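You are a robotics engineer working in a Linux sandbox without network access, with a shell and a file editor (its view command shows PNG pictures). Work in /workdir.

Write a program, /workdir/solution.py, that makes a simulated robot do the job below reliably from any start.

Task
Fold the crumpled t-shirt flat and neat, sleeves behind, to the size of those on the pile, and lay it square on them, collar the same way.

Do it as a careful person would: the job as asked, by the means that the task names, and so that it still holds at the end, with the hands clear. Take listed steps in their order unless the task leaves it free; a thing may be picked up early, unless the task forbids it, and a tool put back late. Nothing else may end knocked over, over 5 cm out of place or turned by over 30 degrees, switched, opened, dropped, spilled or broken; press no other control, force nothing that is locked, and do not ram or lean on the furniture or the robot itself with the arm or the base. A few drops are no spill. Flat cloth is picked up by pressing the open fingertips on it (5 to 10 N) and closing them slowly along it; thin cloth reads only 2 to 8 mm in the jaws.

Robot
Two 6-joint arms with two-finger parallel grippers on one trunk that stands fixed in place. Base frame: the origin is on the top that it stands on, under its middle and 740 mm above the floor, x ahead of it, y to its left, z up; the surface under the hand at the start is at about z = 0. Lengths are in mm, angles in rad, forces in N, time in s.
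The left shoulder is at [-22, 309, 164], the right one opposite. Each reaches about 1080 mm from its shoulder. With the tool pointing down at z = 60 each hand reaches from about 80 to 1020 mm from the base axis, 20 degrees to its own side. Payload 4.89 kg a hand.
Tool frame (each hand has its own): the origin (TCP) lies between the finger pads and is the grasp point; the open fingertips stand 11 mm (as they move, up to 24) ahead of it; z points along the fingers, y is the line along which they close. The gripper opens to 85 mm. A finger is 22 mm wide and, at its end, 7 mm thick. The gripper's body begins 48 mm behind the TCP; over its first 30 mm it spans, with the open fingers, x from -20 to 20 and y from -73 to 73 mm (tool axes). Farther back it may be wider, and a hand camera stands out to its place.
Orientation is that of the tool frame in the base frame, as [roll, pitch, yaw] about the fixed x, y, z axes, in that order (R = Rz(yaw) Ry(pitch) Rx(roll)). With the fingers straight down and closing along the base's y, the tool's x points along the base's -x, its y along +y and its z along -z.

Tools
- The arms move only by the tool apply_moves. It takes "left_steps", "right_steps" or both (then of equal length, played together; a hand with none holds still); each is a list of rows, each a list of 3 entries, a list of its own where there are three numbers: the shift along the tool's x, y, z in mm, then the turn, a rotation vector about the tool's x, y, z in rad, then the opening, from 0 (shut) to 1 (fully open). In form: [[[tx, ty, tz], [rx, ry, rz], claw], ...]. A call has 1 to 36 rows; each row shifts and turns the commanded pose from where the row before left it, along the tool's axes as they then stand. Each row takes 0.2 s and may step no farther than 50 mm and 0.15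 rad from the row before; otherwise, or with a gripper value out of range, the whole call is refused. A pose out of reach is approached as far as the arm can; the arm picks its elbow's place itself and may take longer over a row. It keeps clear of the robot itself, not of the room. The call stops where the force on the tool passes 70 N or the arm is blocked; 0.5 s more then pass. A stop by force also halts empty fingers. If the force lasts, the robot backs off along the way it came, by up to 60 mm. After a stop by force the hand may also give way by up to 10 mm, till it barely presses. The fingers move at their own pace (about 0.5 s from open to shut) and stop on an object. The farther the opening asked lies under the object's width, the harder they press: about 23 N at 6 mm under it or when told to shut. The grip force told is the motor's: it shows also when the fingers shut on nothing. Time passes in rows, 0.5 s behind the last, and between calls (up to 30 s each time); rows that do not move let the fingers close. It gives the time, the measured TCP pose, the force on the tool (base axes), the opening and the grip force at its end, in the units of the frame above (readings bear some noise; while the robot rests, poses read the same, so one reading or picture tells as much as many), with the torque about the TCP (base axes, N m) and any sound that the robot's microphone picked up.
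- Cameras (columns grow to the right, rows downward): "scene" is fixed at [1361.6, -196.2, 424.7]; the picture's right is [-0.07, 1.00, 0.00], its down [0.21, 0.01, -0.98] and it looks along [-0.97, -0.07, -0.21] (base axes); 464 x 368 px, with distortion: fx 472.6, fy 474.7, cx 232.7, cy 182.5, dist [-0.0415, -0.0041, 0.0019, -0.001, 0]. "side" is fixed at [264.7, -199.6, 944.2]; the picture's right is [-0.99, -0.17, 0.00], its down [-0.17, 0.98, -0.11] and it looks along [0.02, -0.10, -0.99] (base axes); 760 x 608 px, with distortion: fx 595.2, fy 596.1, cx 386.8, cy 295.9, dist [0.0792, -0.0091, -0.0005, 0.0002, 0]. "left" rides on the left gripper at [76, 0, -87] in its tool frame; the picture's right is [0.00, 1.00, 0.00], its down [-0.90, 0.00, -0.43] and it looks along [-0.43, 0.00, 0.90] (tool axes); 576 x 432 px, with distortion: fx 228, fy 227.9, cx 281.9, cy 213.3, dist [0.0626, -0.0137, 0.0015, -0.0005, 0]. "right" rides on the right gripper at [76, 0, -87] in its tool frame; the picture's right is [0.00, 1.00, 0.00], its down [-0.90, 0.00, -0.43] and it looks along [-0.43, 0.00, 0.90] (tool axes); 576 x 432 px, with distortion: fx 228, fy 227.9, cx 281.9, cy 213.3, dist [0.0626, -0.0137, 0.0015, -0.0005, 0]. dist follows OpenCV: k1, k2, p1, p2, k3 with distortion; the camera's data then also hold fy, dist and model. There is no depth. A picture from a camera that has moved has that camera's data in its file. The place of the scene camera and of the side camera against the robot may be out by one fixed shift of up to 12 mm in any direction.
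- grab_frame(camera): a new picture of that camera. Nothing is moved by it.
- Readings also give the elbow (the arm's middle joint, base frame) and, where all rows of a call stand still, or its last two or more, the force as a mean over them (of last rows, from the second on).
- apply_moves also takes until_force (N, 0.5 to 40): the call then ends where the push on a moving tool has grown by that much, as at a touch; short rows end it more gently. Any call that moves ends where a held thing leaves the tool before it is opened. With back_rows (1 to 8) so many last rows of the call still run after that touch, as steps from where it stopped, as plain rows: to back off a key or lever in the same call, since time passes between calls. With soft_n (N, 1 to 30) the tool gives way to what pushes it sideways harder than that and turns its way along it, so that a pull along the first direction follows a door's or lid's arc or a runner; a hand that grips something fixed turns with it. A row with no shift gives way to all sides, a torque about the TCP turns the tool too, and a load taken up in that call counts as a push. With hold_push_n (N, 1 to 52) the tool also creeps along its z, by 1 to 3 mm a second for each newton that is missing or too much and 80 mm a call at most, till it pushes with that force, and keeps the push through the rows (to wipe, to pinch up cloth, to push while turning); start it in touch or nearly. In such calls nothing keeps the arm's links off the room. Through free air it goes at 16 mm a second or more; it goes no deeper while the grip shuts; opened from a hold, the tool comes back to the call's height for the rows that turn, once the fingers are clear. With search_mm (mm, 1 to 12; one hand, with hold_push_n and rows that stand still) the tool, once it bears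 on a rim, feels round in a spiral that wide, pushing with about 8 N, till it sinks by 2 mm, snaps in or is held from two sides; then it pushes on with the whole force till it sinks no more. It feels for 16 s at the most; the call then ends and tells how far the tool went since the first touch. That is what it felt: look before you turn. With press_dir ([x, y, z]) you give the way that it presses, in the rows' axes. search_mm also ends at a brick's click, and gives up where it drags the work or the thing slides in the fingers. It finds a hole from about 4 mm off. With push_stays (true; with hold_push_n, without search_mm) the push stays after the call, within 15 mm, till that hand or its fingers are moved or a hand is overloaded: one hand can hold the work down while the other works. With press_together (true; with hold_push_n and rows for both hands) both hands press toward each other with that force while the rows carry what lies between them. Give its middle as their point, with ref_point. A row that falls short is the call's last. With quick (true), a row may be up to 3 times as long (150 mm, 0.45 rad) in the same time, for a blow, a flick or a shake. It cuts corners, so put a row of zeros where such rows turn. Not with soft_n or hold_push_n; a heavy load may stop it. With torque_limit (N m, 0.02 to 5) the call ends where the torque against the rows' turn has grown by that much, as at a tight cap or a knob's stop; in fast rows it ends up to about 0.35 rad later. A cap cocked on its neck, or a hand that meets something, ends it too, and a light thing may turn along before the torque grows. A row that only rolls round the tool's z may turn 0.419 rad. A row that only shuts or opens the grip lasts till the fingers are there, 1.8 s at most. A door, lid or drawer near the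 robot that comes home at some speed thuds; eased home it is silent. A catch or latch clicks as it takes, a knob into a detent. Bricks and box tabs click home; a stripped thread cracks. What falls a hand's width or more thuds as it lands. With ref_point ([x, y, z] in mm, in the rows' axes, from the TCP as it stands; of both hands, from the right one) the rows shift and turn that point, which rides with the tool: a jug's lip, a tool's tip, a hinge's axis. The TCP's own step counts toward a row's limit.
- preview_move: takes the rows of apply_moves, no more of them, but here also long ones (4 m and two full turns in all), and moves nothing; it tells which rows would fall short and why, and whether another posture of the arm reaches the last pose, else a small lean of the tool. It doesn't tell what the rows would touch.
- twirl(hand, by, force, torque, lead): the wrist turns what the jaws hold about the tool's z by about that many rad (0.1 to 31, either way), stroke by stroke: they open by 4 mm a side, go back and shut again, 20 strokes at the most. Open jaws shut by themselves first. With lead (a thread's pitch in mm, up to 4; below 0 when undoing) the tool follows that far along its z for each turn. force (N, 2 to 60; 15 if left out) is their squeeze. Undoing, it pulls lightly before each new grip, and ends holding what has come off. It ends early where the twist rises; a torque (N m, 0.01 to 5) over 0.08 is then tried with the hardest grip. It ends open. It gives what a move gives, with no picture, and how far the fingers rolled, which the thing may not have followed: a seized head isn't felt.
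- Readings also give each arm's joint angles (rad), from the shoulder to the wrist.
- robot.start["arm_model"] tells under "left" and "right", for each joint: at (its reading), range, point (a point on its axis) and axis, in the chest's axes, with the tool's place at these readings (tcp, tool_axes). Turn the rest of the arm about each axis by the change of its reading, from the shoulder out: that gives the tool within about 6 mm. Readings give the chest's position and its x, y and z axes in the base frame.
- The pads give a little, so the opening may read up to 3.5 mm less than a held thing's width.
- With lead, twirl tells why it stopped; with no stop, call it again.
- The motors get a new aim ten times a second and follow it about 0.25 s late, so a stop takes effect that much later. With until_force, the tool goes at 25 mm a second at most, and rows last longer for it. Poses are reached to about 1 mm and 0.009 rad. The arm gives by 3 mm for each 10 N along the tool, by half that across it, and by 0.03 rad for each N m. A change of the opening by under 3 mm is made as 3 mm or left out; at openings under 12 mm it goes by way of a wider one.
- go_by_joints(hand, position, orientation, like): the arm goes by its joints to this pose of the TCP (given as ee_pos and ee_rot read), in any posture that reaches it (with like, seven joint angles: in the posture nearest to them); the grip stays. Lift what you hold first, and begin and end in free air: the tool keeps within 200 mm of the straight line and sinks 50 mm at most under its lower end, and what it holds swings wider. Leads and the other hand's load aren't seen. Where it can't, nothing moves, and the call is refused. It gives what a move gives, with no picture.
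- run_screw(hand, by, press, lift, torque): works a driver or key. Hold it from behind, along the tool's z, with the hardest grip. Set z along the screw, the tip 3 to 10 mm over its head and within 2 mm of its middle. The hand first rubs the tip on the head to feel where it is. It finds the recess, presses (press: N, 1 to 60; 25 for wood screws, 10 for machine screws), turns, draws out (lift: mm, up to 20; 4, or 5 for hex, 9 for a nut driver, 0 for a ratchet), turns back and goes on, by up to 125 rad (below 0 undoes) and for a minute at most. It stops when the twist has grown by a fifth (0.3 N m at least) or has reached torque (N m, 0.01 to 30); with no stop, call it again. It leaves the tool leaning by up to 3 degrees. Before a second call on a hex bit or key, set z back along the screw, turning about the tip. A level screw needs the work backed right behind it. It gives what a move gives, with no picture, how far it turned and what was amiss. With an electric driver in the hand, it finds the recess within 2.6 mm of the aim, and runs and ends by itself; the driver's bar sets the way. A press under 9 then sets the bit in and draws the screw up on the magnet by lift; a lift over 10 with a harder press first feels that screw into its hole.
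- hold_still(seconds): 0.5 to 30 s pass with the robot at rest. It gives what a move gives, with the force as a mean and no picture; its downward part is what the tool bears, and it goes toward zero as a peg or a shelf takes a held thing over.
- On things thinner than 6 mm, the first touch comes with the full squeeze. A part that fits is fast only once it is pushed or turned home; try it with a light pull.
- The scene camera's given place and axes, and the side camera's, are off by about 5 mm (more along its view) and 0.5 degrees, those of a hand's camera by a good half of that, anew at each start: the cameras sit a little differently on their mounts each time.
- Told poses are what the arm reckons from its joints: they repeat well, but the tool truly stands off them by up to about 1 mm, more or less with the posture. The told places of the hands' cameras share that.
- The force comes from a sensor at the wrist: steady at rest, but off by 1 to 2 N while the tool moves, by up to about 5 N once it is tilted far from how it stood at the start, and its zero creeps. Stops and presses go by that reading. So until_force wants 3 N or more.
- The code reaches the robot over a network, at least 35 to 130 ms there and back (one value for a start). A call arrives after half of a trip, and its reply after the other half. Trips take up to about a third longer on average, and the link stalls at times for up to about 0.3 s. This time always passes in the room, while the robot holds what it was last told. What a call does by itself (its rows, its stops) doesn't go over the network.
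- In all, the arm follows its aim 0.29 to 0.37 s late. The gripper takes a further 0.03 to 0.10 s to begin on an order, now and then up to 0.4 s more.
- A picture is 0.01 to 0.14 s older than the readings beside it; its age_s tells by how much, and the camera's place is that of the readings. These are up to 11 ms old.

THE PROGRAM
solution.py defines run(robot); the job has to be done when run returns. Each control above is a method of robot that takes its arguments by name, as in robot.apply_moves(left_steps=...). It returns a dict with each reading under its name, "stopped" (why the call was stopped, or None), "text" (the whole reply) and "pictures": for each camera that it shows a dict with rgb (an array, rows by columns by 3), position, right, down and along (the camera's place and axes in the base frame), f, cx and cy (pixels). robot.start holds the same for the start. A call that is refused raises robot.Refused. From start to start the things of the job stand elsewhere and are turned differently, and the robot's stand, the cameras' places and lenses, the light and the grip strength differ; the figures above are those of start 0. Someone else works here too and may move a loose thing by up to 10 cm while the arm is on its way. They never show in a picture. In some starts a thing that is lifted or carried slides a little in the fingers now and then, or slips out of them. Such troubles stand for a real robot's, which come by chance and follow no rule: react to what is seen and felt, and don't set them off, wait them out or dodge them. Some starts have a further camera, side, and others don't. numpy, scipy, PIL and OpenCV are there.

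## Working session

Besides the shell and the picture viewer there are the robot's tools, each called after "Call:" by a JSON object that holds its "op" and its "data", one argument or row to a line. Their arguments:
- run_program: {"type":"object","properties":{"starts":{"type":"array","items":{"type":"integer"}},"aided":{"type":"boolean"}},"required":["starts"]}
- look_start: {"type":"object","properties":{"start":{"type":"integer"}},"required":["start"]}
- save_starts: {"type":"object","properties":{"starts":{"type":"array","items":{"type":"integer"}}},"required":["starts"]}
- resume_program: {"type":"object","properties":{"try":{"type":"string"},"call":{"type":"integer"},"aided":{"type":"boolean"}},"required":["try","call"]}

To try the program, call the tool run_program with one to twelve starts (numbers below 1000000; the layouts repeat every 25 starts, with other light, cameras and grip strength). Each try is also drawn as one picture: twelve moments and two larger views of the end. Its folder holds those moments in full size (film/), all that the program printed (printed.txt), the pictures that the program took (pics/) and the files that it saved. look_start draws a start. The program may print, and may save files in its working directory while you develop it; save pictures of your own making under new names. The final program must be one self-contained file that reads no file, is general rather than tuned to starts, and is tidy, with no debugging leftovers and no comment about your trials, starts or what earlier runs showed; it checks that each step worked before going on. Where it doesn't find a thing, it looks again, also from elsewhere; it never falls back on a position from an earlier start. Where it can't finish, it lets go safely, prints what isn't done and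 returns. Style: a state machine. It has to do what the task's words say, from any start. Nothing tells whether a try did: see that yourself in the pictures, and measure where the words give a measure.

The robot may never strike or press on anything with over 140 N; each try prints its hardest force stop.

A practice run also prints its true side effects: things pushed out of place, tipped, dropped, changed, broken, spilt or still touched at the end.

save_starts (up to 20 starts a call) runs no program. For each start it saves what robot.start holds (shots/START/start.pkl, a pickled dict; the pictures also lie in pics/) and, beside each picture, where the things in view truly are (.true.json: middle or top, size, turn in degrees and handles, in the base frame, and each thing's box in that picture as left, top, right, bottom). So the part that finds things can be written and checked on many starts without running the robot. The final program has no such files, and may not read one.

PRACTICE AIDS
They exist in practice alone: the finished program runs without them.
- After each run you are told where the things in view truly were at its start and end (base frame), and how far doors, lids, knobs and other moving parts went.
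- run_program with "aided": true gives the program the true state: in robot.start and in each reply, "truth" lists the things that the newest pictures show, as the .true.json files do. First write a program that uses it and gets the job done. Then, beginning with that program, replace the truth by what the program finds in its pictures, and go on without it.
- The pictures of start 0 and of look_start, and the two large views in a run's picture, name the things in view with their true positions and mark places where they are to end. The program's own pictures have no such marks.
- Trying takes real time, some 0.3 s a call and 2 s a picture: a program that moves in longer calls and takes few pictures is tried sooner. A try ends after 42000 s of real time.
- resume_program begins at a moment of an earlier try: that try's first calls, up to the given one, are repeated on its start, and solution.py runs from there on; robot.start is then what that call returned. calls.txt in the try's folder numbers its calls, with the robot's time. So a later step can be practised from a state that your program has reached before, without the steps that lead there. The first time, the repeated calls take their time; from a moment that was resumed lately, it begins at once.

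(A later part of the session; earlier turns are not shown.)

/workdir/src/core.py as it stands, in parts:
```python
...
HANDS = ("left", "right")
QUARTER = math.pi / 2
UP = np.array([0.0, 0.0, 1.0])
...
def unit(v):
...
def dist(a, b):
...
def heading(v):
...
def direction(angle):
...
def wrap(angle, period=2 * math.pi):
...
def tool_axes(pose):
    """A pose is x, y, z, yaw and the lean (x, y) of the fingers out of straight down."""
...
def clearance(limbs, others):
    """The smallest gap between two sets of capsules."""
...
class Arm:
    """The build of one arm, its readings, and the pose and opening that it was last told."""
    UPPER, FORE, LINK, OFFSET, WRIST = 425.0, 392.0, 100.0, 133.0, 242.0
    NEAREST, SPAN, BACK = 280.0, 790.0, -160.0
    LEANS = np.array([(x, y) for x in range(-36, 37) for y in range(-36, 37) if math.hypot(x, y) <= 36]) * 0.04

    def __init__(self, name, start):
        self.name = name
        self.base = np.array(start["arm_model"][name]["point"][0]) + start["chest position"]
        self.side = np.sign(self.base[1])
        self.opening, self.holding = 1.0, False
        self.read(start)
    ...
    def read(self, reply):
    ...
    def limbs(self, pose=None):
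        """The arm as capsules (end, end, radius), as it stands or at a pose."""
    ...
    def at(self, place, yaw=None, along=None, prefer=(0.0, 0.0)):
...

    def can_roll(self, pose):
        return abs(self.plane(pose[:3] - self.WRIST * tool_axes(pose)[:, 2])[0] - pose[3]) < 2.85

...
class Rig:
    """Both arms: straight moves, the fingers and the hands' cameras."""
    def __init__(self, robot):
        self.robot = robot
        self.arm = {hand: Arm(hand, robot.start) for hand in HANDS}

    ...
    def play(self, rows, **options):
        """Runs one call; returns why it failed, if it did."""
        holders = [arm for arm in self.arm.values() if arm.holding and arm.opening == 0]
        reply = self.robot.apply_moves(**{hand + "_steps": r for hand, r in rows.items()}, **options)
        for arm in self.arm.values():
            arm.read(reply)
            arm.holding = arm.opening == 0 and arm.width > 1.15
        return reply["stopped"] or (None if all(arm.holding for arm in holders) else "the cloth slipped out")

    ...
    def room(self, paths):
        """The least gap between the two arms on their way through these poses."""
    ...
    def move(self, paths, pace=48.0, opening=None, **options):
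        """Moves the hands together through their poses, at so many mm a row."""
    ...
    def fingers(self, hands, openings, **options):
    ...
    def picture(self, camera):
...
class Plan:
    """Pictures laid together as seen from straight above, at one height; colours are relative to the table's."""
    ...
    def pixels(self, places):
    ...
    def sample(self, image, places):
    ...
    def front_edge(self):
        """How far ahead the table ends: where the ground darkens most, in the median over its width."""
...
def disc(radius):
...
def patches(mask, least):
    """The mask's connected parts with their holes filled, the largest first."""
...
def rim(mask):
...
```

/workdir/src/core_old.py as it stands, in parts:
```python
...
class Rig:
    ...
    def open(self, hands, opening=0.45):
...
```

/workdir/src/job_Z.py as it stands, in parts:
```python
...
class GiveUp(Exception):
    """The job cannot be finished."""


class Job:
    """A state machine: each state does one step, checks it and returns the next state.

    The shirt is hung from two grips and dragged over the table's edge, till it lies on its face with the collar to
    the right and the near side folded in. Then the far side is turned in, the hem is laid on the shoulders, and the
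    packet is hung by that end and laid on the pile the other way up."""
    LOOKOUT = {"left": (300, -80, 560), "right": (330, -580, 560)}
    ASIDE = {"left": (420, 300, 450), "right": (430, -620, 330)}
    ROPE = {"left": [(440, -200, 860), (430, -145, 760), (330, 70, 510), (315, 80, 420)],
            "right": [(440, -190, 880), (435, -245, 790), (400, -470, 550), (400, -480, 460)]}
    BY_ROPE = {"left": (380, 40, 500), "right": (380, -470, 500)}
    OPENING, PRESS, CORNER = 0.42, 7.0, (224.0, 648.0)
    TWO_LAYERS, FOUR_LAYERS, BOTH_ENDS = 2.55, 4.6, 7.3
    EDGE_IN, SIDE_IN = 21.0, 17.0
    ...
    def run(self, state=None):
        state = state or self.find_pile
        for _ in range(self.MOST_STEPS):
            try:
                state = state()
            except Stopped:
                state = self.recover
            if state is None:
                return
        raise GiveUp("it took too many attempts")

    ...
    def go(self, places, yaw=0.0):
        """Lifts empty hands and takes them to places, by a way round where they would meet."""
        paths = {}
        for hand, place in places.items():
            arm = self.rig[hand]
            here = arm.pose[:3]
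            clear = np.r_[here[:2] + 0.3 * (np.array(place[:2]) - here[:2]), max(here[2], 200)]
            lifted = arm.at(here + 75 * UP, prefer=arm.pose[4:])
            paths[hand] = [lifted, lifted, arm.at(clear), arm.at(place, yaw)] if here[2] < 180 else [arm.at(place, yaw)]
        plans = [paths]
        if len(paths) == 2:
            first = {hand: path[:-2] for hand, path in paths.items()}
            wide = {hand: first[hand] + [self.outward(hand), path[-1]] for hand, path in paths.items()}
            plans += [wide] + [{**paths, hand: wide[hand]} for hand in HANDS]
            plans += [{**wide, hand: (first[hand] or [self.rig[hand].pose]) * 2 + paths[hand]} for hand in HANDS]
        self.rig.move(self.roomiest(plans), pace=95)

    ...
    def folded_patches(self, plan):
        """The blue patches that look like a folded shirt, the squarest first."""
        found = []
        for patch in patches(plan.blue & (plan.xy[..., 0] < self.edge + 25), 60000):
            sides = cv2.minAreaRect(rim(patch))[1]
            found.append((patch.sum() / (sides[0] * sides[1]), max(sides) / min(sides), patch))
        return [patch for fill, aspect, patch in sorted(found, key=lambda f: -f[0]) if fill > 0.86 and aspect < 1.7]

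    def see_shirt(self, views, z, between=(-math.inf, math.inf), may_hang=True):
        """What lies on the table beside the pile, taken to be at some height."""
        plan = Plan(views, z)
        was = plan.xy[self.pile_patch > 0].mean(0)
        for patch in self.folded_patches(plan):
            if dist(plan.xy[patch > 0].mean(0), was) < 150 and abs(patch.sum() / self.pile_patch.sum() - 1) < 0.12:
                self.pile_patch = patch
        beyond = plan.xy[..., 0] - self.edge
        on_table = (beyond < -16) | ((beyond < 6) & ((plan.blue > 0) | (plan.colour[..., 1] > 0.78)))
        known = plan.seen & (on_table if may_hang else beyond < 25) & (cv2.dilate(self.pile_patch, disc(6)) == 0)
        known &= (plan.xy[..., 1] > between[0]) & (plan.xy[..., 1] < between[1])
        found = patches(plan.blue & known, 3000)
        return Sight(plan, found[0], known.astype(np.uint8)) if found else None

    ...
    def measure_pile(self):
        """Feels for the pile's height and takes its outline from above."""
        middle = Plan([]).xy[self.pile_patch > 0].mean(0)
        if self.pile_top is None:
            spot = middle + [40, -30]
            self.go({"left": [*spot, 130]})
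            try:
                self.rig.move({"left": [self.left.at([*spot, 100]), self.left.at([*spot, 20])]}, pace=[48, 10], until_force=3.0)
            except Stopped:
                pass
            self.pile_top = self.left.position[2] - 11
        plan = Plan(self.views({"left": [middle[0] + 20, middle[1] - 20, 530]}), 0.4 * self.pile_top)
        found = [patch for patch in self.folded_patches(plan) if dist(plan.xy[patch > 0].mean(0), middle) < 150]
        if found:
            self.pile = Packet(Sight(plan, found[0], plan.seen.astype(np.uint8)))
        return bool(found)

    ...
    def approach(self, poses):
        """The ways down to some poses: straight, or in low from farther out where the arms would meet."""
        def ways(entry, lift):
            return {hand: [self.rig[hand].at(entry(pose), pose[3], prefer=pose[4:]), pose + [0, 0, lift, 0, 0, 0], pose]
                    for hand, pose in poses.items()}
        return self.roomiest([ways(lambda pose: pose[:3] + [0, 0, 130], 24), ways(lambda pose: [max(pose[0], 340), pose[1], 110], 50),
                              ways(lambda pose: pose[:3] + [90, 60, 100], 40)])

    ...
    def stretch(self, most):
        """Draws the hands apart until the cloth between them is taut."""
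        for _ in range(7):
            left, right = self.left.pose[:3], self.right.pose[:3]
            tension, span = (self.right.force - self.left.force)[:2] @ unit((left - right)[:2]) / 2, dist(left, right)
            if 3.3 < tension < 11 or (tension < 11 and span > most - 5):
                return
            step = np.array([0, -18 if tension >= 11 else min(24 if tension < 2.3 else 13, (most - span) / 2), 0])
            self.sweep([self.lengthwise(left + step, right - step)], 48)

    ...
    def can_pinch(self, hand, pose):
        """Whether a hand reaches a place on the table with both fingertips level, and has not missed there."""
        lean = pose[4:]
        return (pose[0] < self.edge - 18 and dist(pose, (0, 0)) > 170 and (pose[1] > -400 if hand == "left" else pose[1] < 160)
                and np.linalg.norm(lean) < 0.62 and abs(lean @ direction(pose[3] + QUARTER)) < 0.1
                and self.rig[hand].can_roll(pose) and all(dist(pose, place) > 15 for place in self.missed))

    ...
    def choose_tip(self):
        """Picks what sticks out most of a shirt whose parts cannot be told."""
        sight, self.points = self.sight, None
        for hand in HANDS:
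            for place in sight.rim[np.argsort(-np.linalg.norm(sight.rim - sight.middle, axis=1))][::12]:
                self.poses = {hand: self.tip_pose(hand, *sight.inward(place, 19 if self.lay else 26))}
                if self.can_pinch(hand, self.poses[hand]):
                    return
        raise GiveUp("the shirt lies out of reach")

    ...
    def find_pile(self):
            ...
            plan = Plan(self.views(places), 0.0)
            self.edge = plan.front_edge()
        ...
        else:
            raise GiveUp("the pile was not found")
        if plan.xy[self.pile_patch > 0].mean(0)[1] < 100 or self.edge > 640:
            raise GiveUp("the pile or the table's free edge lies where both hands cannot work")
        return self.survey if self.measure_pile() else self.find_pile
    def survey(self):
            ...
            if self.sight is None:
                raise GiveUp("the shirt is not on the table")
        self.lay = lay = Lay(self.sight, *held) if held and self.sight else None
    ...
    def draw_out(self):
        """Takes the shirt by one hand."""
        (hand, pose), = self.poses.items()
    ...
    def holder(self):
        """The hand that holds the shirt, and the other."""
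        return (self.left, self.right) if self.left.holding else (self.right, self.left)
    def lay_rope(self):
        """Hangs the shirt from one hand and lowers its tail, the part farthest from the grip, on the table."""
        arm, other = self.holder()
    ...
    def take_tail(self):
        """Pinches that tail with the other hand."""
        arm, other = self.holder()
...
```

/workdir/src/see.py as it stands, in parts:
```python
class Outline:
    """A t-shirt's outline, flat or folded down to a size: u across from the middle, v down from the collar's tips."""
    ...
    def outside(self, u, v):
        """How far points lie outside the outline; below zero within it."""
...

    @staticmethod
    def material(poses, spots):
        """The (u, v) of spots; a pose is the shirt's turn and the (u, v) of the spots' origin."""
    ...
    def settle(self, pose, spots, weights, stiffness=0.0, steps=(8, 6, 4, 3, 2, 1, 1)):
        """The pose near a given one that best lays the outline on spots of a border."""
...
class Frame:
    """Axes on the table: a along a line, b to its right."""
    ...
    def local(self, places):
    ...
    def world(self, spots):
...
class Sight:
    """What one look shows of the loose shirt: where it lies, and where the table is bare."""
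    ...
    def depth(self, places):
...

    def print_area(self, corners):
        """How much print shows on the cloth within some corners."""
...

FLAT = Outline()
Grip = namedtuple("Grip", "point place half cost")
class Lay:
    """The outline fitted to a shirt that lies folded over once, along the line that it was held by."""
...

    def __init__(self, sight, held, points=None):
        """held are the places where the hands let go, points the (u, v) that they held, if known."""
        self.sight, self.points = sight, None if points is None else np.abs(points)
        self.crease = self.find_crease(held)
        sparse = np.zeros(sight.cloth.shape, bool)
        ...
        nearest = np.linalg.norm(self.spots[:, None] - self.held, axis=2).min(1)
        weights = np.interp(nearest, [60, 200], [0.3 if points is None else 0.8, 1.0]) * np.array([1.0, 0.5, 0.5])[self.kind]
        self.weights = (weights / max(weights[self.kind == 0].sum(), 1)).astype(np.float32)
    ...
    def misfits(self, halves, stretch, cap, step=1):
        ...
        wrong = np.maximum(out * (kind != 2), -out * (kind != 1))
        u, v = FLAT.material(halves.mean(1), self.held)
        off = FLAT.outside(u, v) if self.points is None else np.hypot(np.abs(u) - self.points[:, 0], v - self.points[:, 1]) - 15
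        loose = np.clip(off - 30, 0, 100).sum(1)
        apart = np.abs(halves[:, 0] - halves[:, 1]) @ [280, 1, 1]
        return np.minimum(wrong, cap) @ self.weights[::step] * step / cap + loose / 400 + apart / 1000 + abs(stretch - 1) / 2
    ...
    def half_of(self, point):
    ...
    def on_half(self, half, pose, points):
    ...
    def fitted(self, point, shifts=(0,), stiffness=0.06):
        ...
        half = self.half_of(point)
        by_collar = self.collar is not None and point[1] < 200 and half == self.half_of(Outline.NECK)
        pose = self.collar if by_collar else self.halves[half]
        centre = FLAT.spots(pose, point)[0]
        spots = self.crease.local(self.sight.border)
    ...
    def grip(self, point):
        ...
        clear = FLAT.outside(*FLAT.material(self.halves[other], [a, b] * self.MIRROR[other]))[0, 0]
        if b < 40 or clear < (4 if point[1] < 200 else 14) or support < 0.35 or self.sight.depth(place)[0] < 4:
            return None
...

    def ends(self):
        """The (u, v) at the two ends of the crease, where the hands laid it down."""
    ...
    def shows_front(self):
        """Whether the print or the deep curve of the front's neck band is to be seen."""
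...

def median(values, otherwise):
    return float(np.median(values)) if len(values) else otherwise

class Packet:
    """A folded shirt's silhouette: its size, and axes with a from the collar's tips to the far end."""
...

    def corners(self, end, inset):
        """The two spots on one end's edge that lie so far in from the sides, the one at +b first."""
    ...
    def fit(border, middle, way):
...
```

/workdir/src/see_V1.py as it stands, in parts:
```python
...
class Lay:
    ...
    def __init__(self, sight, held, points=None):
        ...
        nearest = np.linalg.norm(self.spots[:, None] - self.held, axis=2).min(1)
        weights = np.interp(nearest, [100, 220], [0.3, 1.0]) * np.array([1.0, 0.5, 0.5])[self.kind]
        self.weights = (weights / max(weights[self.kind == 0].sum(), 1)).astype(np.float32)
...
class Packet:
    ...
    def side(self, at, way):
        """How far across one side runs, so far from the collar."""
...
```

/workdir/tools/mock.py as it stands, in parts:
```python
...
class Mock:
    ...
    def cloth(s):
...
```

```bash
cd /workdir; python3 - <<'E'
s=open('src/core.py').read()
s=s.replace('''    UPPER, FORE, LINK, OFFSET, WRIST = 425.0, 392.0, 100.0, 133.0, 242.0
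''','''    UPPER, FORE, LINK, OFFSET, WRIST, FINGER = 425.0, 392.0, 100.0, 133.0, 242.0, 26.0
''')
s=s.replace('''    def can_roll(self, pose):''','''    def tips_at(self, place, yaw, along=None, prefer=(0.0, 0.0)):
        """The pose that puts the shut fingertips at a place."""
        pose = self.at(place + self.FINGER * UP, yaw, along, prefer)
        pose[:3] = place - self.FINGER * tool_axes(pose)[:, 2]
        return pose

    @property
    def tips(self):
        return self.position + self.FINGER * self.turn[:, 2]

    def can_roll(self, pose):''')
s=s.replace('''        self.robot = robot
        self.arm = {hand''','''        self.robot, self.time = robot, 0.0
        self.arm = {hand''')
s=s.replace('''        for arm in self.arm.values():
            arm.read(reply)
''','''        self.time = reply["time"]
        for arm in self.arm.values():
            arm.read(reply)
''')
open('src/core.py','w').write(s)

s=open('src/see.py').read()
a=s.index('    def print_area'); b=s.index('FLAT = Outline()')
s=s[:a]+'''    def shows_front(self, places):
        """Whether the print or the deep curve of the front's neck band is seen; places maps (u, v) to the table."""
        turns = np.linspace(-0.9, 0.9, 34)
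        band = np.concatenate([np.c_[wide * np.sin(turns), 5 + deep * np.cos(turns)] for wide, deep in ((84, 90), (66, 70))])
        darkness = max(-self.plan.sample(self.plan.grain, places(band + shift)).mean() for shift in np.mgrid[-6:7:3, -10:11:2].reshape(2, -1).T)
        chest = cv2.fillConvexPoly(np.zeros_like(self.cloth), self.plan.pixels(places([(-120, 130), (120, 130), (120, 250), (-120, 250)])), 1)
        printed = ((chest > 0) & (self.gap < -8) & (self.plan.tint < 0.5) & self.plan.seen).sum() * self.plan.CELL ** 2
        self.signs = darkness * 1000, printed
        return bool(darkness > 0.0085 or printed > 100)


'''+s[b:]
s=s.replace('''    def __init__(self, sight, held, points=None):
        """held are the places where the hands let go, points the (u, v) that they held, if known."""
        self.sight, self.points = sight, None if points is None else np.abs(points)
''','''    def __init__(self, sight, held):
        """held are the places where the hands let go."""
        self.sight = sight
''')
s=s.replace("[0.3 if points is None else 0.8, 1.0]","[0.3, 1.0]")
s=s.replace('''        u, v = FLAT.material(halves.mean(1), self.held)
        off = FLAT.outside(u, v) if self.points is None else np.hypot(np.abs(u) - self.points[:, 0], v - self.points[:, 1]) - 15
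        loose = np.clip(off - 30, 0, 100).sum(1)
''','''        loose = np.clip(FLAT.outside(*FLAT.material(halves.mean(1), self.held)) - 30, 0, 100).sum(1)
''')
a=s.index('    def ends(self):'); b=s.index('def median(')
s=s[:a]+'''    def way(self, grip, step):
        """The heading of a step in (u, v) from a grip."""
        return heading(np.subtract(*self.on_half(grip.half, self.halves[grip.half], [step, (0, 0)])))

    def chest(self, points):
        """Where points of the half with the collar lie."""
        half = self.half_of(Outline.NECK)
        return self.on_half(half, self.halves[half] if self.collar is None else self.collar, points)


'''+s[b:]
s=s.replace("clear < (4 if point[1] < 200 else 14)","clear < 4")
s=s.replace('''        by_collar = self.collar is not None and point[1] < 200 and half == self.half_of(Outline.NECK)
        pose = self.collar if by_collar else self.halves[half]
''','''        pose = self.collar if self.collar is not None and half == self.half_of(Outline.NECK) else self.halves[half]
''')
a=s.index('    def corners(self, end'); b=s.index('    @staticmethod\n    def fit(')
s=s[:a]+s[b:]
s=s.replace('''class Packet:''','''def sides(sight, frame, first, last):
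    """Where the cloth's two sides lie across some axes, over a stretch along them; nan for a side that is not seen."""
    a, b = frame.local(sight.border).T
    return np.array([median(b[(a > first) & (a < last) & (way * b > 100)], math.nan) for way in (1, -1)])


class End:
    """A straight end of the shirt's body, the hem or a fold: axes with a from its middle into the cloth."""

    def __init__(self, sight, into, depth):
        """into is roughly the way into the cloth, depth how far in its sides lie open."""
        def outermost(frame):
            a = frame.local(sight.border)[:, 0]
            return a < a.min() + 14

        frame = max((Frame(sight.middle, direction(into + turn)) for turn in np.arange(-0.5, 0.5, 0.01)), key=lambda f: outermost(f).sum())
        on = outermost(frame)
        for _ in range(3 if on.sum() > 40 else 0):
            a, b = frame.local(sight.border).T
            slope, offset = np.polyfit(b[on], a[on], 1)
            frame = Frame(frame.origin + offset * frame.along, frame.along - slope * frame.across)
            on = np.abs(frame.local(sight.border)[:, 0]) < 7
        self.straight = on.sum() * Plan.CELL
        plus, minus = sides(sight, frame, 15, depth)
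        self.width = plus - minus
        self.frame = Frame(frame.origin + np.nan_to_num((plus + minus) / 2) * frame.across, frame.along)

    def is_whole(self):
        return abs(self.width - 2 * Outline.HALF) < 28 and self.straight > 220


class Doubled:
    """The shirt folded across once, the chest on top: its fold, and the chest's pose by the shoulders' outline."""

    def __init__(self, sight, length):
        self.fold = End(sight, 0.0, 55)
        spots = self.fold.frame.local(sight.border)
        spots = spots[(spots[:, 0] > length - 110) & (np.abs(spots[:, 1]) < 185)]
        self.pose, self.misfit = np.array([0.0, 0.0, length]), math.inf
        if len(spots) > 80:
            self.pose = FLAT.settle(self.pose, spots, np.ones(len(spots)), steps=(10, 8, 6, 6, 4, 3, 2, 2, 1, 1, 1))
            self.misfit = float(np.minimum(np.abs(FLAT.outside(*FLAT.material(self.pose, spots))), 30).mean())
        self.skew, self.aside, self.length = self.pose

    def places(self, points):
        return self.fold.frame.world(FLAT.spots(self.pose, points))


class Packet:''')
open('src/see.py','w').write(s)
E
cat > src/job.py <<'E'


# ---------------------------------------------------------------- the job

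class GiveUp(Exception):
    """The job cannot be finished."""


class Job:
    """A state machine: each state does one step, checks it and returns the next state.

    The shirt is hung from two grips and dragged in over the table's edge, each time by better grips: two far-apart
    tips, the shoulders, the hem, and last the line of the cross fold, which leaves it doubled with the chest on top.
    Then it is hung from the line of one side fold and laid on the pile to and fro, so that both sides go under."""
    LOOKOUT = {"left": (300, -80, 560), "right": (330, -580, 560)}
    ASIDE = {"left": (420, 300, 450), "right": (430, -620, 330)}
    ROPE = {"left": [(440, -200, 860), (430, -145, 760), (330, 70, 510), (315, 80, 420)],
            "right": [(440, -150, 860), (430, -200, 760), (405, -480, 490), (405, -500, 420)]}
    BY_ROPE = {"left": (380, -60, 500), "right": (380, -470, 500)}
    OPENING, WIDE_OPENING, PRESS = 0.42, 0.66, 7.0
    TWO_LAYERS, FOUR_LAYERS = 2.55, 4.6
    EDGE_IN, SIDE_IN, IN_JAWS = 21.0, 19.0, 20.0
    # The fingertips' way over the pile: (across it, from its middle away from the work place; above its top).
    TO_AND_FRO = ((-314, 545), (-274, 452), (-94, 302), (86, 262), (201, 257), (186, 217), (96, 200), (11, 115), (-54, 58), (-116, 22))
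    MOST_STEPS, MOST_TIME = 80, 780.0

    def __init__(self, robot):
        self.rig = Rig(robot)
        self.left, self.right = self.rig["left"], self.rig["right"]
        self.edge = self.pile_patch = self.pile = self.pile_top = None
        self.sight = self.lay = self.doubled = None
        self.poses = self.span = self.held = self.line = self.grip_depths = None
        self.drawer, self.turned_over, self.missed = "right", False, []

    def run(self, state=None):
        state = state or self.find_pile
        for _ in range(self.MOST_STEPS):
            try:
                state = state()
            except Stopped:
                state = self.recover
            if state is None:
                return
        raise GiveUp("it took too many attempts")

    # ---- looking

    def go(self, places, yaw=0.0):
        """Lifts empty hands and takes them to places, by a way round where they would meet."""
        paths = {}
        for hand, place in places.items():
            arm = self.rig[hand]
            here, goal = arm.pose[:3], arm.at(place[:3], place[3] if len(place) > 3 else yaw)
            clear = np.r_[here[:2] + 0.3 * (goal[:2] - here[:2]), max(here[2], min(goal[2], 200))]
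            lifted = arm.at(here + 75 * UP, prefer=arm.pose[4:])
            paths[hand] = [lifted, lifted, arm.at(clear), goal] if here[2] < 180 else [goal]
        plans = [paths]
        if len(paths) == 2:
            first = {hand: path[:-2] for hand, path in paths.items()}
            wide = {hand: first[hand] + [self.outward(hand), path[-1]] for hand, path in paths.items()}
            plans += [wide] + [{**paths, hand: wide[hand]} for hand in HANDS]
            plans += [{**wide, hand: (first[hand] or [self.rig[hand].pose]) * 2 + paths[hand]} for hand in HANDS]
        self.rig.move(self.roomiest(plans), pace=95)

    def outward(self, hand):
        arm = self.rig[hand]
        return arm.at([max(arm.pose[0], 380), arm.pose[1] + 90 * arm.side, max(arm.pose[2], 200)])

    def roomiest(self, plans):
        rooms = []
        for plan in plans:
            rooms.append(self.rig.room(plan))
            if rooms[-1] > 35:
                break
        return plans[int(np.argmax(rooms))]

    def views(self, places):
        self.go(places)
        return [self.rig.picture(hand) for hand in places]

    def folded_patches(self, plan):
        """The blue patches that look like a folded shirt, the squarest first."""
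        found = []
        for patch in patches(plan.blue & (plan.xy[..., 0] < self.edge + 25), 60000):
            lengths = cv2.minAreaRect(rim(patch))[1]
            found.append((patch.sum() / (lengths[0] * lengths[1]), max(lengths) / min(lengths), patch))
        return [patch for fill, aspect, patch in sorted(found, key=lambda f: -f[0]) if fill > 0.86 and aspect < 1.7]

    def see_shirt(self, views, z, between=(-math.inf, math.inf)):
        """What lies on the table beside the pile, taken to be at some height."""
        plan = Plan(views, z)
        was = plan.xy[self.pile_patch > 0].mean(0)
        for patch in self.folded_patches(plan):
            if dist(plan.xy[patch > 0].mean(0), was) < 150 and abs(patch.sum() / self.pile_patch.sum() - 1) < 0.12:
                self.pile_patch = patch
        beyond = plan.xy[..., 0] - self.edge
        on_table = (beyond < -16) | ((beyond < 6) & ((plan.blue > 0) | (plan.colour[..., 1] > 0.78)))
        known = plan.seen & on_table & (cv2.dilate(self.pile_patch, disc(6)) == 0)
        known &= (plan.xy[..., 1] > between[0]) & (plan.xy[..., 1] < between[1])
        found = patches(plan.blue & known, 3000)
        self.sight = Sight(plan, found[0], known.astype(np.uint8)) if found else None
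        return self.sight is not None and len(self.sight.border) > 20

    def measure_pile(self):
        """Feels for the pile's height and takes its outline from above."""
        middle = Plan([]).xy[self.pile_patch > 0].mean(0)
        if self.pile_top is None:
            spot = middle + [40, -30]
            self.go({"left": [*spot, 130]})
            try:
                self.rig.move({"left": [self.left.at([*spot, 100]), self.left.at([*spot, 20])]}, pace=[48, 10], until_force=3.0)
            except Stopped:
                pass
            self.pile_top = self.left.position[2] - 11
        plan = Plan(self.views({"left": [middle[0] + 20, middle[1] - 20, 530]}), 0.4 * self.pile_top)
        found = [patch for patch in self.folded_patches(plan) if dist(plan.xy[patch > 0].mean(0), middle) < 150]
        if found:
            self.pile = Packet(Sight(plan, found[0], plan.seen.astype(np.uint8)))
        return bool(found)

    def beside_pile(self, gap):
        """The y that lies so far from the pile's near side."""
        return self.pile.middle[1] - self.pile.width / 2 - gap

    # ---- handling

    def pinch_pose(self, hand, place, yaw):
        return self.rig[hand].at([*place, 30.0], yaw, along=direction(yaw))

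    def tip_pose(self, hand, place, inward):
        pose = self.pinch_pose(hand, place, wrap(inward + 1.0, math.pi) - 1.0)
        return pose if self.rig[hand].can_roll(pose) else self.pinch_pose(hand, place, pose[3] + math.pi * -np.sign(pose[3]))

    def poses_across(self, places):
        """Pinches for the left and the right hand that raise one ridge between two places."""
        return {hand: self.pinch_pose(hand, place, heading(places[1] - places[0])) for hand, place in zip(HANDS, places)}

    def approach(self, poses):
        """The ways down to some poses: straight, or in low from farther out where the arms would meet."""
        def ways(entry, lift):
            return {hand: [self.rig[hand].at(entry(pose), pose[3], prefer=pose[4:]), pose + [0, 0, lift, 0, 0, 0], pose]
                    for hand, pose in poses.items()}
        return self.roomiest([ways(lambda pose: pose[:3] + [0, 0, 130], 24), ways(lambda pose: [max(pose[0], 340), pose[1], 110], 50),
                              ways(lambda pose: pose[:3] + [90, 60, 100], 40)])

    def pinch(self, poses, least=TWO_LAYERS, opening=OPENING, nudge=None):
        """Presses the open fingertips on the cloth and shuts them along it; again, further in, where they catch too little."""
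        hands = list(poses)
        self.rig.move(self.approach(poses), pace=[95, 55, 12], opening=opening)
        for attempt in range(3):
            if attempt:
                opening += 0.06
                paths = {}
                for hand in hands:
                    pose = self.rig[hand].pose
                    place = pose[:2] + nudge[hand] if nudge else self.sight.inward(pose[:2], self.sight.depth(pose[:2])[0] + 6)[0]
                    deeper = np.r_[place, pose[2:]]
                    paths[hand] = [end + [0, 0, lift, 0, 0, 0] for end, lift in ((pose, 1), (pose, 2), (pose, 25), (deeper, 25), (deeper, 3))]
                self.rig.move(paths, pace=25, opening=opening)
            self.rig.fingers(hands, [opening] * 3 + [*np.linspace(opening, 0, round(opening / 0.09) + 1)], hold_push_n=self.PRESS + attempt)
            hands = [hand for hand in hands if self.rig[hand].width < least]
            if not hands:
                break
        missed = [pose for hand, pose in poses.items() if not self.rig[hand].holding]
        self.missed = self.missed + missed if missed else []
        if missed:
            self.let_go(poses)
        return not missed

    def let_go(self, hands=HANDS):
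        self.watch()
        self.rig.fingers(hands, [self.OPENING])

    def watch(self):
        pass

    def sweep(self, pairs, pace):
        self.rig.move(dict(zip(HANDS, zip(*pairs))), pace=pace)

    def abreast(self, x, y, z):
        """Poses for hands that hold the shirt along the table's edge, by the place midway between their fingertips."""
        poses = [arm.tips_at(np.array([x, y + arm.side * self.span / 2, z]), -QUARTER, along=(1, 0)) for arm in (self.left, self.right)]
        return [pose + [0, 0, 12 * abs(math.sin(pose[4])), 0, 0, 0] for pose in poses]

    def hang(self, y, z):
        """Lifts the shirt by both hands and hangs it beyond the table's edge."""
        hung = self.abreast(self.edge + 65, y, z)
        rise = [arm.at([*(0.75 * arm.pose[:2] + 0.25 * pose[:2]), max(arm.pose[2], 260)], 0.75 * arm.pose[3] - 0.25 * QUARTER)
                for arm, pose in zip((self.left, self.right), hung)]
        self.sweep([rise, hung], 75)

    def stretch(self, y, z, most):
        """Draws the hands apart until the cloth between them is taut."""
        for _ in range(7):
            tension = (self.right.force - self.left.force)[1] / 2
            if 3.3 < tension < 11 or (tension < 11 and self.span > most - 5):
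                return
            self.span += -36 if tension >= 11 else min(48 if tension < 2.3 else 26, most - self.span)
            self.sweep([self.abreast(self.edge + 65, y, z)], 48)

    def drag_in(self, x, y, z):
        """Lowers the hanging shirt beside the table and drags it in over the edge, to lie flat behind the hands."""
        way = (self.edge + 85, z - 80), (self.edge + 65, 44), (x + 90, 18), (x + 20, 12), (x, 11)
        self.sweep([self.abreast(ahead, y, height) for ahead, height in way], [70, 70, 50, 24, 10])

    # ---- choosing grips

    def can_pinch(self, hand, pose):
        """Whether a hand reaches a place on the table with both fingertips level, and has not missed there."""
        lean = pose[4:]
        return (pose[0] < self.edge - 18 and dist(pose, (0, 0)) > 170 and (pose[1] > -400 if hand == "left" else pose[1] < 160)
                and np.linalg.norm(lean) < 0.62 and abs(lean @ direction(pose[3] + QUARTER)) < 0.1
                and self.rig[hand].can_roll(pose) and all(dist(pose, place) > 15 for place in self.missed))

    def choose_shoulders(self):
        """Picks a pinch on each shoulder, as near to the sleeve's seam as it lies open."""
        lay, seam = self.lay, 205
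        points = [(u, Outline.top(u) + self.EDGE_IN + 2) for u in (seam, 175, 230, 143, 260, 300)]
        grips = [[grip for grip in (lay.grip(np.array([side * u, v])) for u, v in points) if grip] for side in (1, -1)]
        pairs = [sorted((one, other), key=lambda grip: -grip.place[1]) for one in grips[0] for other in grips[1]]
        for pair in sorted(pairs, key=lambda pair: sum(grip.cost + 0.3 * abs(abs(grip.point[0]) - seam) for grip in pair)):
            ridges = [lay.way(grip, (1, 0.3 * np.sign(grip.point[0]))) for grip in pair]
            self.poses = {hand: self.pinch_pose(hand, grip.place, wrap(ridge + QUARTER, math.pi) - QUARTER)
                          for hand, grip, ridge in zip(HANDS, pair, ridges)}
            self.span = dist(pair[0].point, pair[1].point) + 6
            if all(self.can_pinch(*entry) for entry in self.poses.items()) and self.rig.room(self.approach(self.poses)) > 25:
                return True
        return False

    def choose_tip(self):
        """Picks what sticks out most, best at the cloth's left end and for the hand that is to draw it out."""
        sight = self.sight
        off = sight.rim - sight.middle
        for hand in sorted(HANDS, key=lambda hand: hand != self.drawer):
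            for place in sight.rim[np.argsort(-np.linalg.norm(off, axis=1) - 150 * (off[:, 1] > 0))][::12]:
                self.poses = {hand: self.tip_pose(hand, *sight.inward(place, 26))}
                if self.can_pinch(hand, self.poses[hand]):
                    return
        raise GiveUp("the shirt lies out of reach")

    # ---- states: from a heap to a flat shirt

    def find_pile(self):
        for places in (self.LOOKOUT, {"left": (380, 200, 560), "right": (330, -760, 560)}):
            plan = Plan(self.views(places), 0.0)
            self.edge = plan.front_edge()
            found = self.folded_patches(plan)
            if found:
                self.pile_patch = found[0]
                break
        else:
            raise GiveUp("the pile was not found")
        if plan.xy[self.pile_patch > 0].mean(0)[1] < 100 or self.edge > 640:
            raise GiveUp("the pile or the table's free edge lies where both hands cannot work")
        return self.survey if self.measure_pile() else self.find_pile

    def survey(self):
        """Looks at the shirt: one that was laid out is taken by its shoulders, any other is drawn out anew.

        It ends face up if the left hand has the wearer's right side; so the hand that draws it out goes by that."""
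        if self.rig.time > self.MOST_TIME:
            raise GiveUp("it took too long")
        held, self.held, self.lay = self.held, None, None
        if not (self.see_shirt(self.views(self.LOOKOUT), 4.0 if held is not None else 15.0)
                or self.see_shirt(self.views({"left": (200, 0, 560), "right": (250, -780, 560)}), 15.0)):
            raise GiveUp("the shirt is not on the table")
        if held is not None:
            self.lay = lay = Lay(self.sight, held)
            if lay.misfit < 0.6:
                collar_ahead = np.subtract(*lay.chest([(0, 0), (0, 100)]))[0] > 0
                right_way = self.turned_over or self.sight.shows_front(lay.chest) == collar_ahead
                self.drawer, self.turned_over = "left" if right_way else "right", not right_way
                if right_way and self.choose_shoulders():
                    return self.take_shoulders
        self.choose_tip()
        return self.draw_out

    def draw_out(self):
        """Takes the shirt by one hand."""
        (hand, pose), = self.poses.items()
        self.go({**self.ASIDE, hand: [*pose[:2], 300]}, pose[3] / 2)
        return self.lay_rope if self.pinch(self.poses, 2.0) else self.survey

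    def holder(self):
        """The hand that holds the shirt, and the other."""
        return (self.left, self.right) if self.left.holding else (self.right, self.left)

    def lay_rope(self):
        """Hangs the shirt from one hand and lowers its tail, the part farthest from the grip, on the table."""
        arm, other = self.holder()
        high, *way = self.ROPE[arm.name]
        aside = other.at(self.ASIDE[other.name])
        self.rig.move({arm.name: [arm.at([*(arm.pose[:2] + high[:2]) / 2, max(arm.pose[2], 380)]), arm.at(high, -QUARTER)],
                       other.name: [aside]}, pace=80)
        self.rig.move({arm.name: [arm.at(place) for place in way], other.name: [aside, other.at(self.BY_ROPE[other.name], 0.0)]}, pace=60)
        return self.take_tail

    def take_tail(self):
        """Pinches that tail with the other hand."""
        arm, other = self.holder()
        head = arm.pose
        if not self.see_shirt([self.rig.picture(other.name)], 10.0, sorted(head[1] + other.side * np.array([20, 700]))):
            self.let_go()
            return self.survey
        sight = self.sight
        place, inward = sight.inward(sight.rim[np.argmax(np.linalg.norm(sight.rim - head[:2], axis=1))], 17)
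        if not self.pinch({other.name: self.tip_pose(other.name, np.minimum(place, (self.edge - 18, math.inf)), inward)}, 2.0):
            return self.recover
        self.span = min(dist(place, head) + head[2] - 100, 660)
        return self.spread

    def spread(self):
        """Pulls the shirt taut between those two grips and lays it on the table, folded once along that line."""
        self.hang(-350, 545)
        self.stretch(-350, 545, 800)
        self.drag_in(172, -100 - self.span / 2, 545)
        self.held = np.array([self.left.tips[:2], self.right.tips[:2]])
        self.let_go()
        return self.survey

    def take_shoulders(self):
        """Pinches both shoulders."""
        if self.pinch(self.poses):
            return self.show_hem
        self.held = self.lay.crease.world(self.lay.held)
        return self.survey

    def show_hem(self):
        """Hangs the shirt by its shoulders, draws all of it on to the table, and puts its top down short of the hem."""
        y = self.beside_pile(345)
        self.hang(y, 545)
        way = ((self.edge + 85, 465), (self.edge + 60, 230), (self.edge - 220, 200), (self.edge - 355, 350),
               (self.edge - 357, 355), (self.edge - 360, 200), (self.edge - 320, 60))
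        self.sweep([self.abreast(x, y, z) for x, z in way], [70, 70, 52, 40, 3, 50, 50])
        self.let_go()
        return self.take_hem

    def take_hem(self):
        """Checks that the hem lies open and pinches its two corners."""
        y = self.beside_pile(345)
        if not self.see_shirt(self.views({"left": (400, y + 200, 470), "right": (400, y - 200, 470)}), 2.0):
            return self.survey
        self.hem = hem = End(self.sight, math.pi, 75)
        places = hem.frame.world([(self.EDGE_IN, way * (hem.width / 2 - self.SIDE_IN)) for way in (1, -1)])
        if not hem.is_whole() or self.sight.depth(places).min() < 9 or places[:, 0].max() > self.edge - 18:
            return self.survey
        if not self.pinch(self.poses_across(places)):
            return self.take_hem if len(self.missed) < 3 else self.survey
        self.grip_depths = hem.frame.local([self.left.pose[:2], self.right.pose[:2]])[:, 0]
        self.span = max(dist(self.left.pose, self.right.pose), 2 * (Outline.HALF - self.SIDE_IN)) + 8
        return self.lay_by_hem

    def lay_by_hem(self):
        """Lays the shirt flat and face up, the hem nearest; its top stays hanging over the edge."""
        y = self.beside_pile(275)
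        self.hang(y, 545)
        self.drag_in(self.edge - 400, y, 545)
        return self.take_waist

    # ---- states: folding

    def take_waist(self):
        """Pinches both sides on the line of the cross fold: hand by hand, so that the shirt cannot slide off."""
        hem = [arm.tips[:2] - [depth + self.IN_JAWS, 0] for arm, depth in zip((self.left, self.right), self.grip_depths)]
        line = Frame(np.mean(hem, axis=0) + [Outline.LENGTH - self.pile.length, 0], np.subtract(*hem)[::-1] * [1, -1])
        self.let_go(["left"])
        seen = self.see_shirt(self.views({"left": (380, line.origin[1] + 60, 520)}), 2.0)
        self.sides = minus, plus = sides(self.sight, line, -70, 10) if seen else (math.nan, math.nan)
        if not abs(minus - plus - 2 * Outline.HALF) < 28:
            return self.recover
        poses = self.poses_across(line.world([(0, plus + self.SIDE_IN), (0, minus - self.SIDE_IN)]))
        if not self.pinch({"left": poses["left"]}, nudge={"left": (0, -5)}):
            return self.recover
        self.let_go(["right"])
        self.go({"right": [*poses["right"][:2], 160]}, poses["right"][3])
        if not self.pinch({"right": poses["right"]}, nudge={"right": (0, 5)}):
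            return self.recover
        self.span = dist(self.left.pose, self.right.pose) + 10
        return self.fold_across

    def fold_across(self):
        """Hangs the shirt from that line and lays it down doubled, the hem's half underneath."""
        y = self.beside_pile(400)
        self.hang(y, 430)
        self.drag_in(self.edge - 350, y, 430)
        self.let_go()
        return self.take_side

    def take_side(self):
        """Checks the doubled shirt, and pinches both its halves at the two ends of its left side's line of fold."""
        y = self.beside_pile(400)
        self.go({"left": self.ASIDE["left"], "right": (400, y - 220, 500)})
        self.measure_pile()
        self.go({"left": (370, y + 60, 530, -math.pi)})
        if not self.see_shirt([self.rig.picture("left")], 4.0):
            return self.survey
        self.doubled = doubled = Doubled(self.sight, self.pile.length)
        if not self.is_square(doubled):
            return self.survey
        if not self.sight.shows_front(doubled.places):
            self.drawer, self.turned_over = "right", True
            return self.survey
        across = -self.pile.width / 2 - 3
        hem_at = Outline.LENGTH - 2 * (Outline.LENGTH - doubled.length) + 8
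        far, near = doubled.places([(across, max(hem_at, Outline.top(across)) + 12), (across, doubled.length)])
        inward = unit(far - near)
        near += (self.EDGE_IN - doubled.fold.frame.local(near)[0, 0]) * inward
        poses = {"left": self.pinch_pose("left", far, heading(inward) - math.pi), "right": self.pinch_pose("right", near, heading(inward))}
        if not self.pinch(poses, self.FOUR_LAYERS, self.WIDE_OPENING, {"left": -9 * inward, "right": 5 * inward}):
            return self.take_side if len(self.missed) < 3 else self.survey
        far, near = self.left.pose[:2], self.right.pose[:2]
        self.line, self.span = Frame((far + near) / 2, far - near), dist(far, near) + 6
        self.from_fold = doubled.fold.frame.local(self.line.origin)[0, 0]
        return self.stack

    def is_square(self, doubled):
        return (doubled.fold.is_whole() and doubled.misfit < 5 and abs(doubled.length - self.pile.length) < 18
                and abs(doubled.skew) < 0.06 and abs(doubled.aside) < 20)

    def in_line(self, middle, turn, z):
        """Poses for hands that hold the shirt along a line of some heading, the left hand ahead on it."""
        return [arm.tips_at(np.r_[middle + arm.side * self.span / 2 * direction(turn), z], turn + roll, along)
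                for arm, roll, along in ((self.left, -math.pi, None), (self.right, 0.0, direction(turn + QUARTER)))]

    def stack(self):
        """Hangs the shirt from that line and turns it about; drags its lower side on to the pile, and lays the rest back over it."""
        pile, line, top = self.pile.frame, self.line, self.pile_top
        along = (self.pile.length + self.doubled.length) / 2 - self.from_fold
        way = [(pile.world([along, -across])[0], top + height) for across, height in self.TO_AND_FRO]
        first, last = heading(line.along), heading(pile.along) + math.pi
        lifted, (turned, high) = line.world([0, 50])[0], way[0]
        self.sweep([self.in_line(line.world([0, 20])[0], first, 90), self.in_line(line.world([0, 100])[0], first, 300), self.in_line(lifted, first, high)]
                   + [self.in_line(lifted + (turned - lifted) * part, first + (last - first) * part, high) for part in np.linspace(0, 1, 9)[1:]],
                   [35, 55, 60] + [40] * 8)
        self.watch()
        self.sweep([self.in_line(place, last, z) for place, z in way[1:]], [34] * (len(way) - 2) + [20])
        self.let_go()
        return self.inspect

    def inspect(self):
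        middle = self.pile.middle
        self.go({"left": [middle[0] + 20, middle[1] - 20, 530], "right": [470, -150, 330, QUARTER]})
        self.rig.picture("left")
        return None

    def recover(self):
        """After a slip, a stop or a failed step: a hand that still holds the shirt draws it out anew."""
        self.held = None
        if clearance(self.left.limbs(), self.right.limbs()) < 15:
            self.let_go()
            self.rig.move({hand: [arm.at(arm.pose[:3] + [0, 80 * arm.side, 0], prefer=arm.pose[4:])] for hand, arm in self.rig.arm.items()})
        arm, other = self.holder()
        self.let_go([other.name])
        if not arm.holding or len(self.missed) > 1:
            self.let_go()
            return self.survey
        self.go({other.name: self.ASIDE[other.name]})
        return self.lay_rope
E
```

```text
(no output)
```

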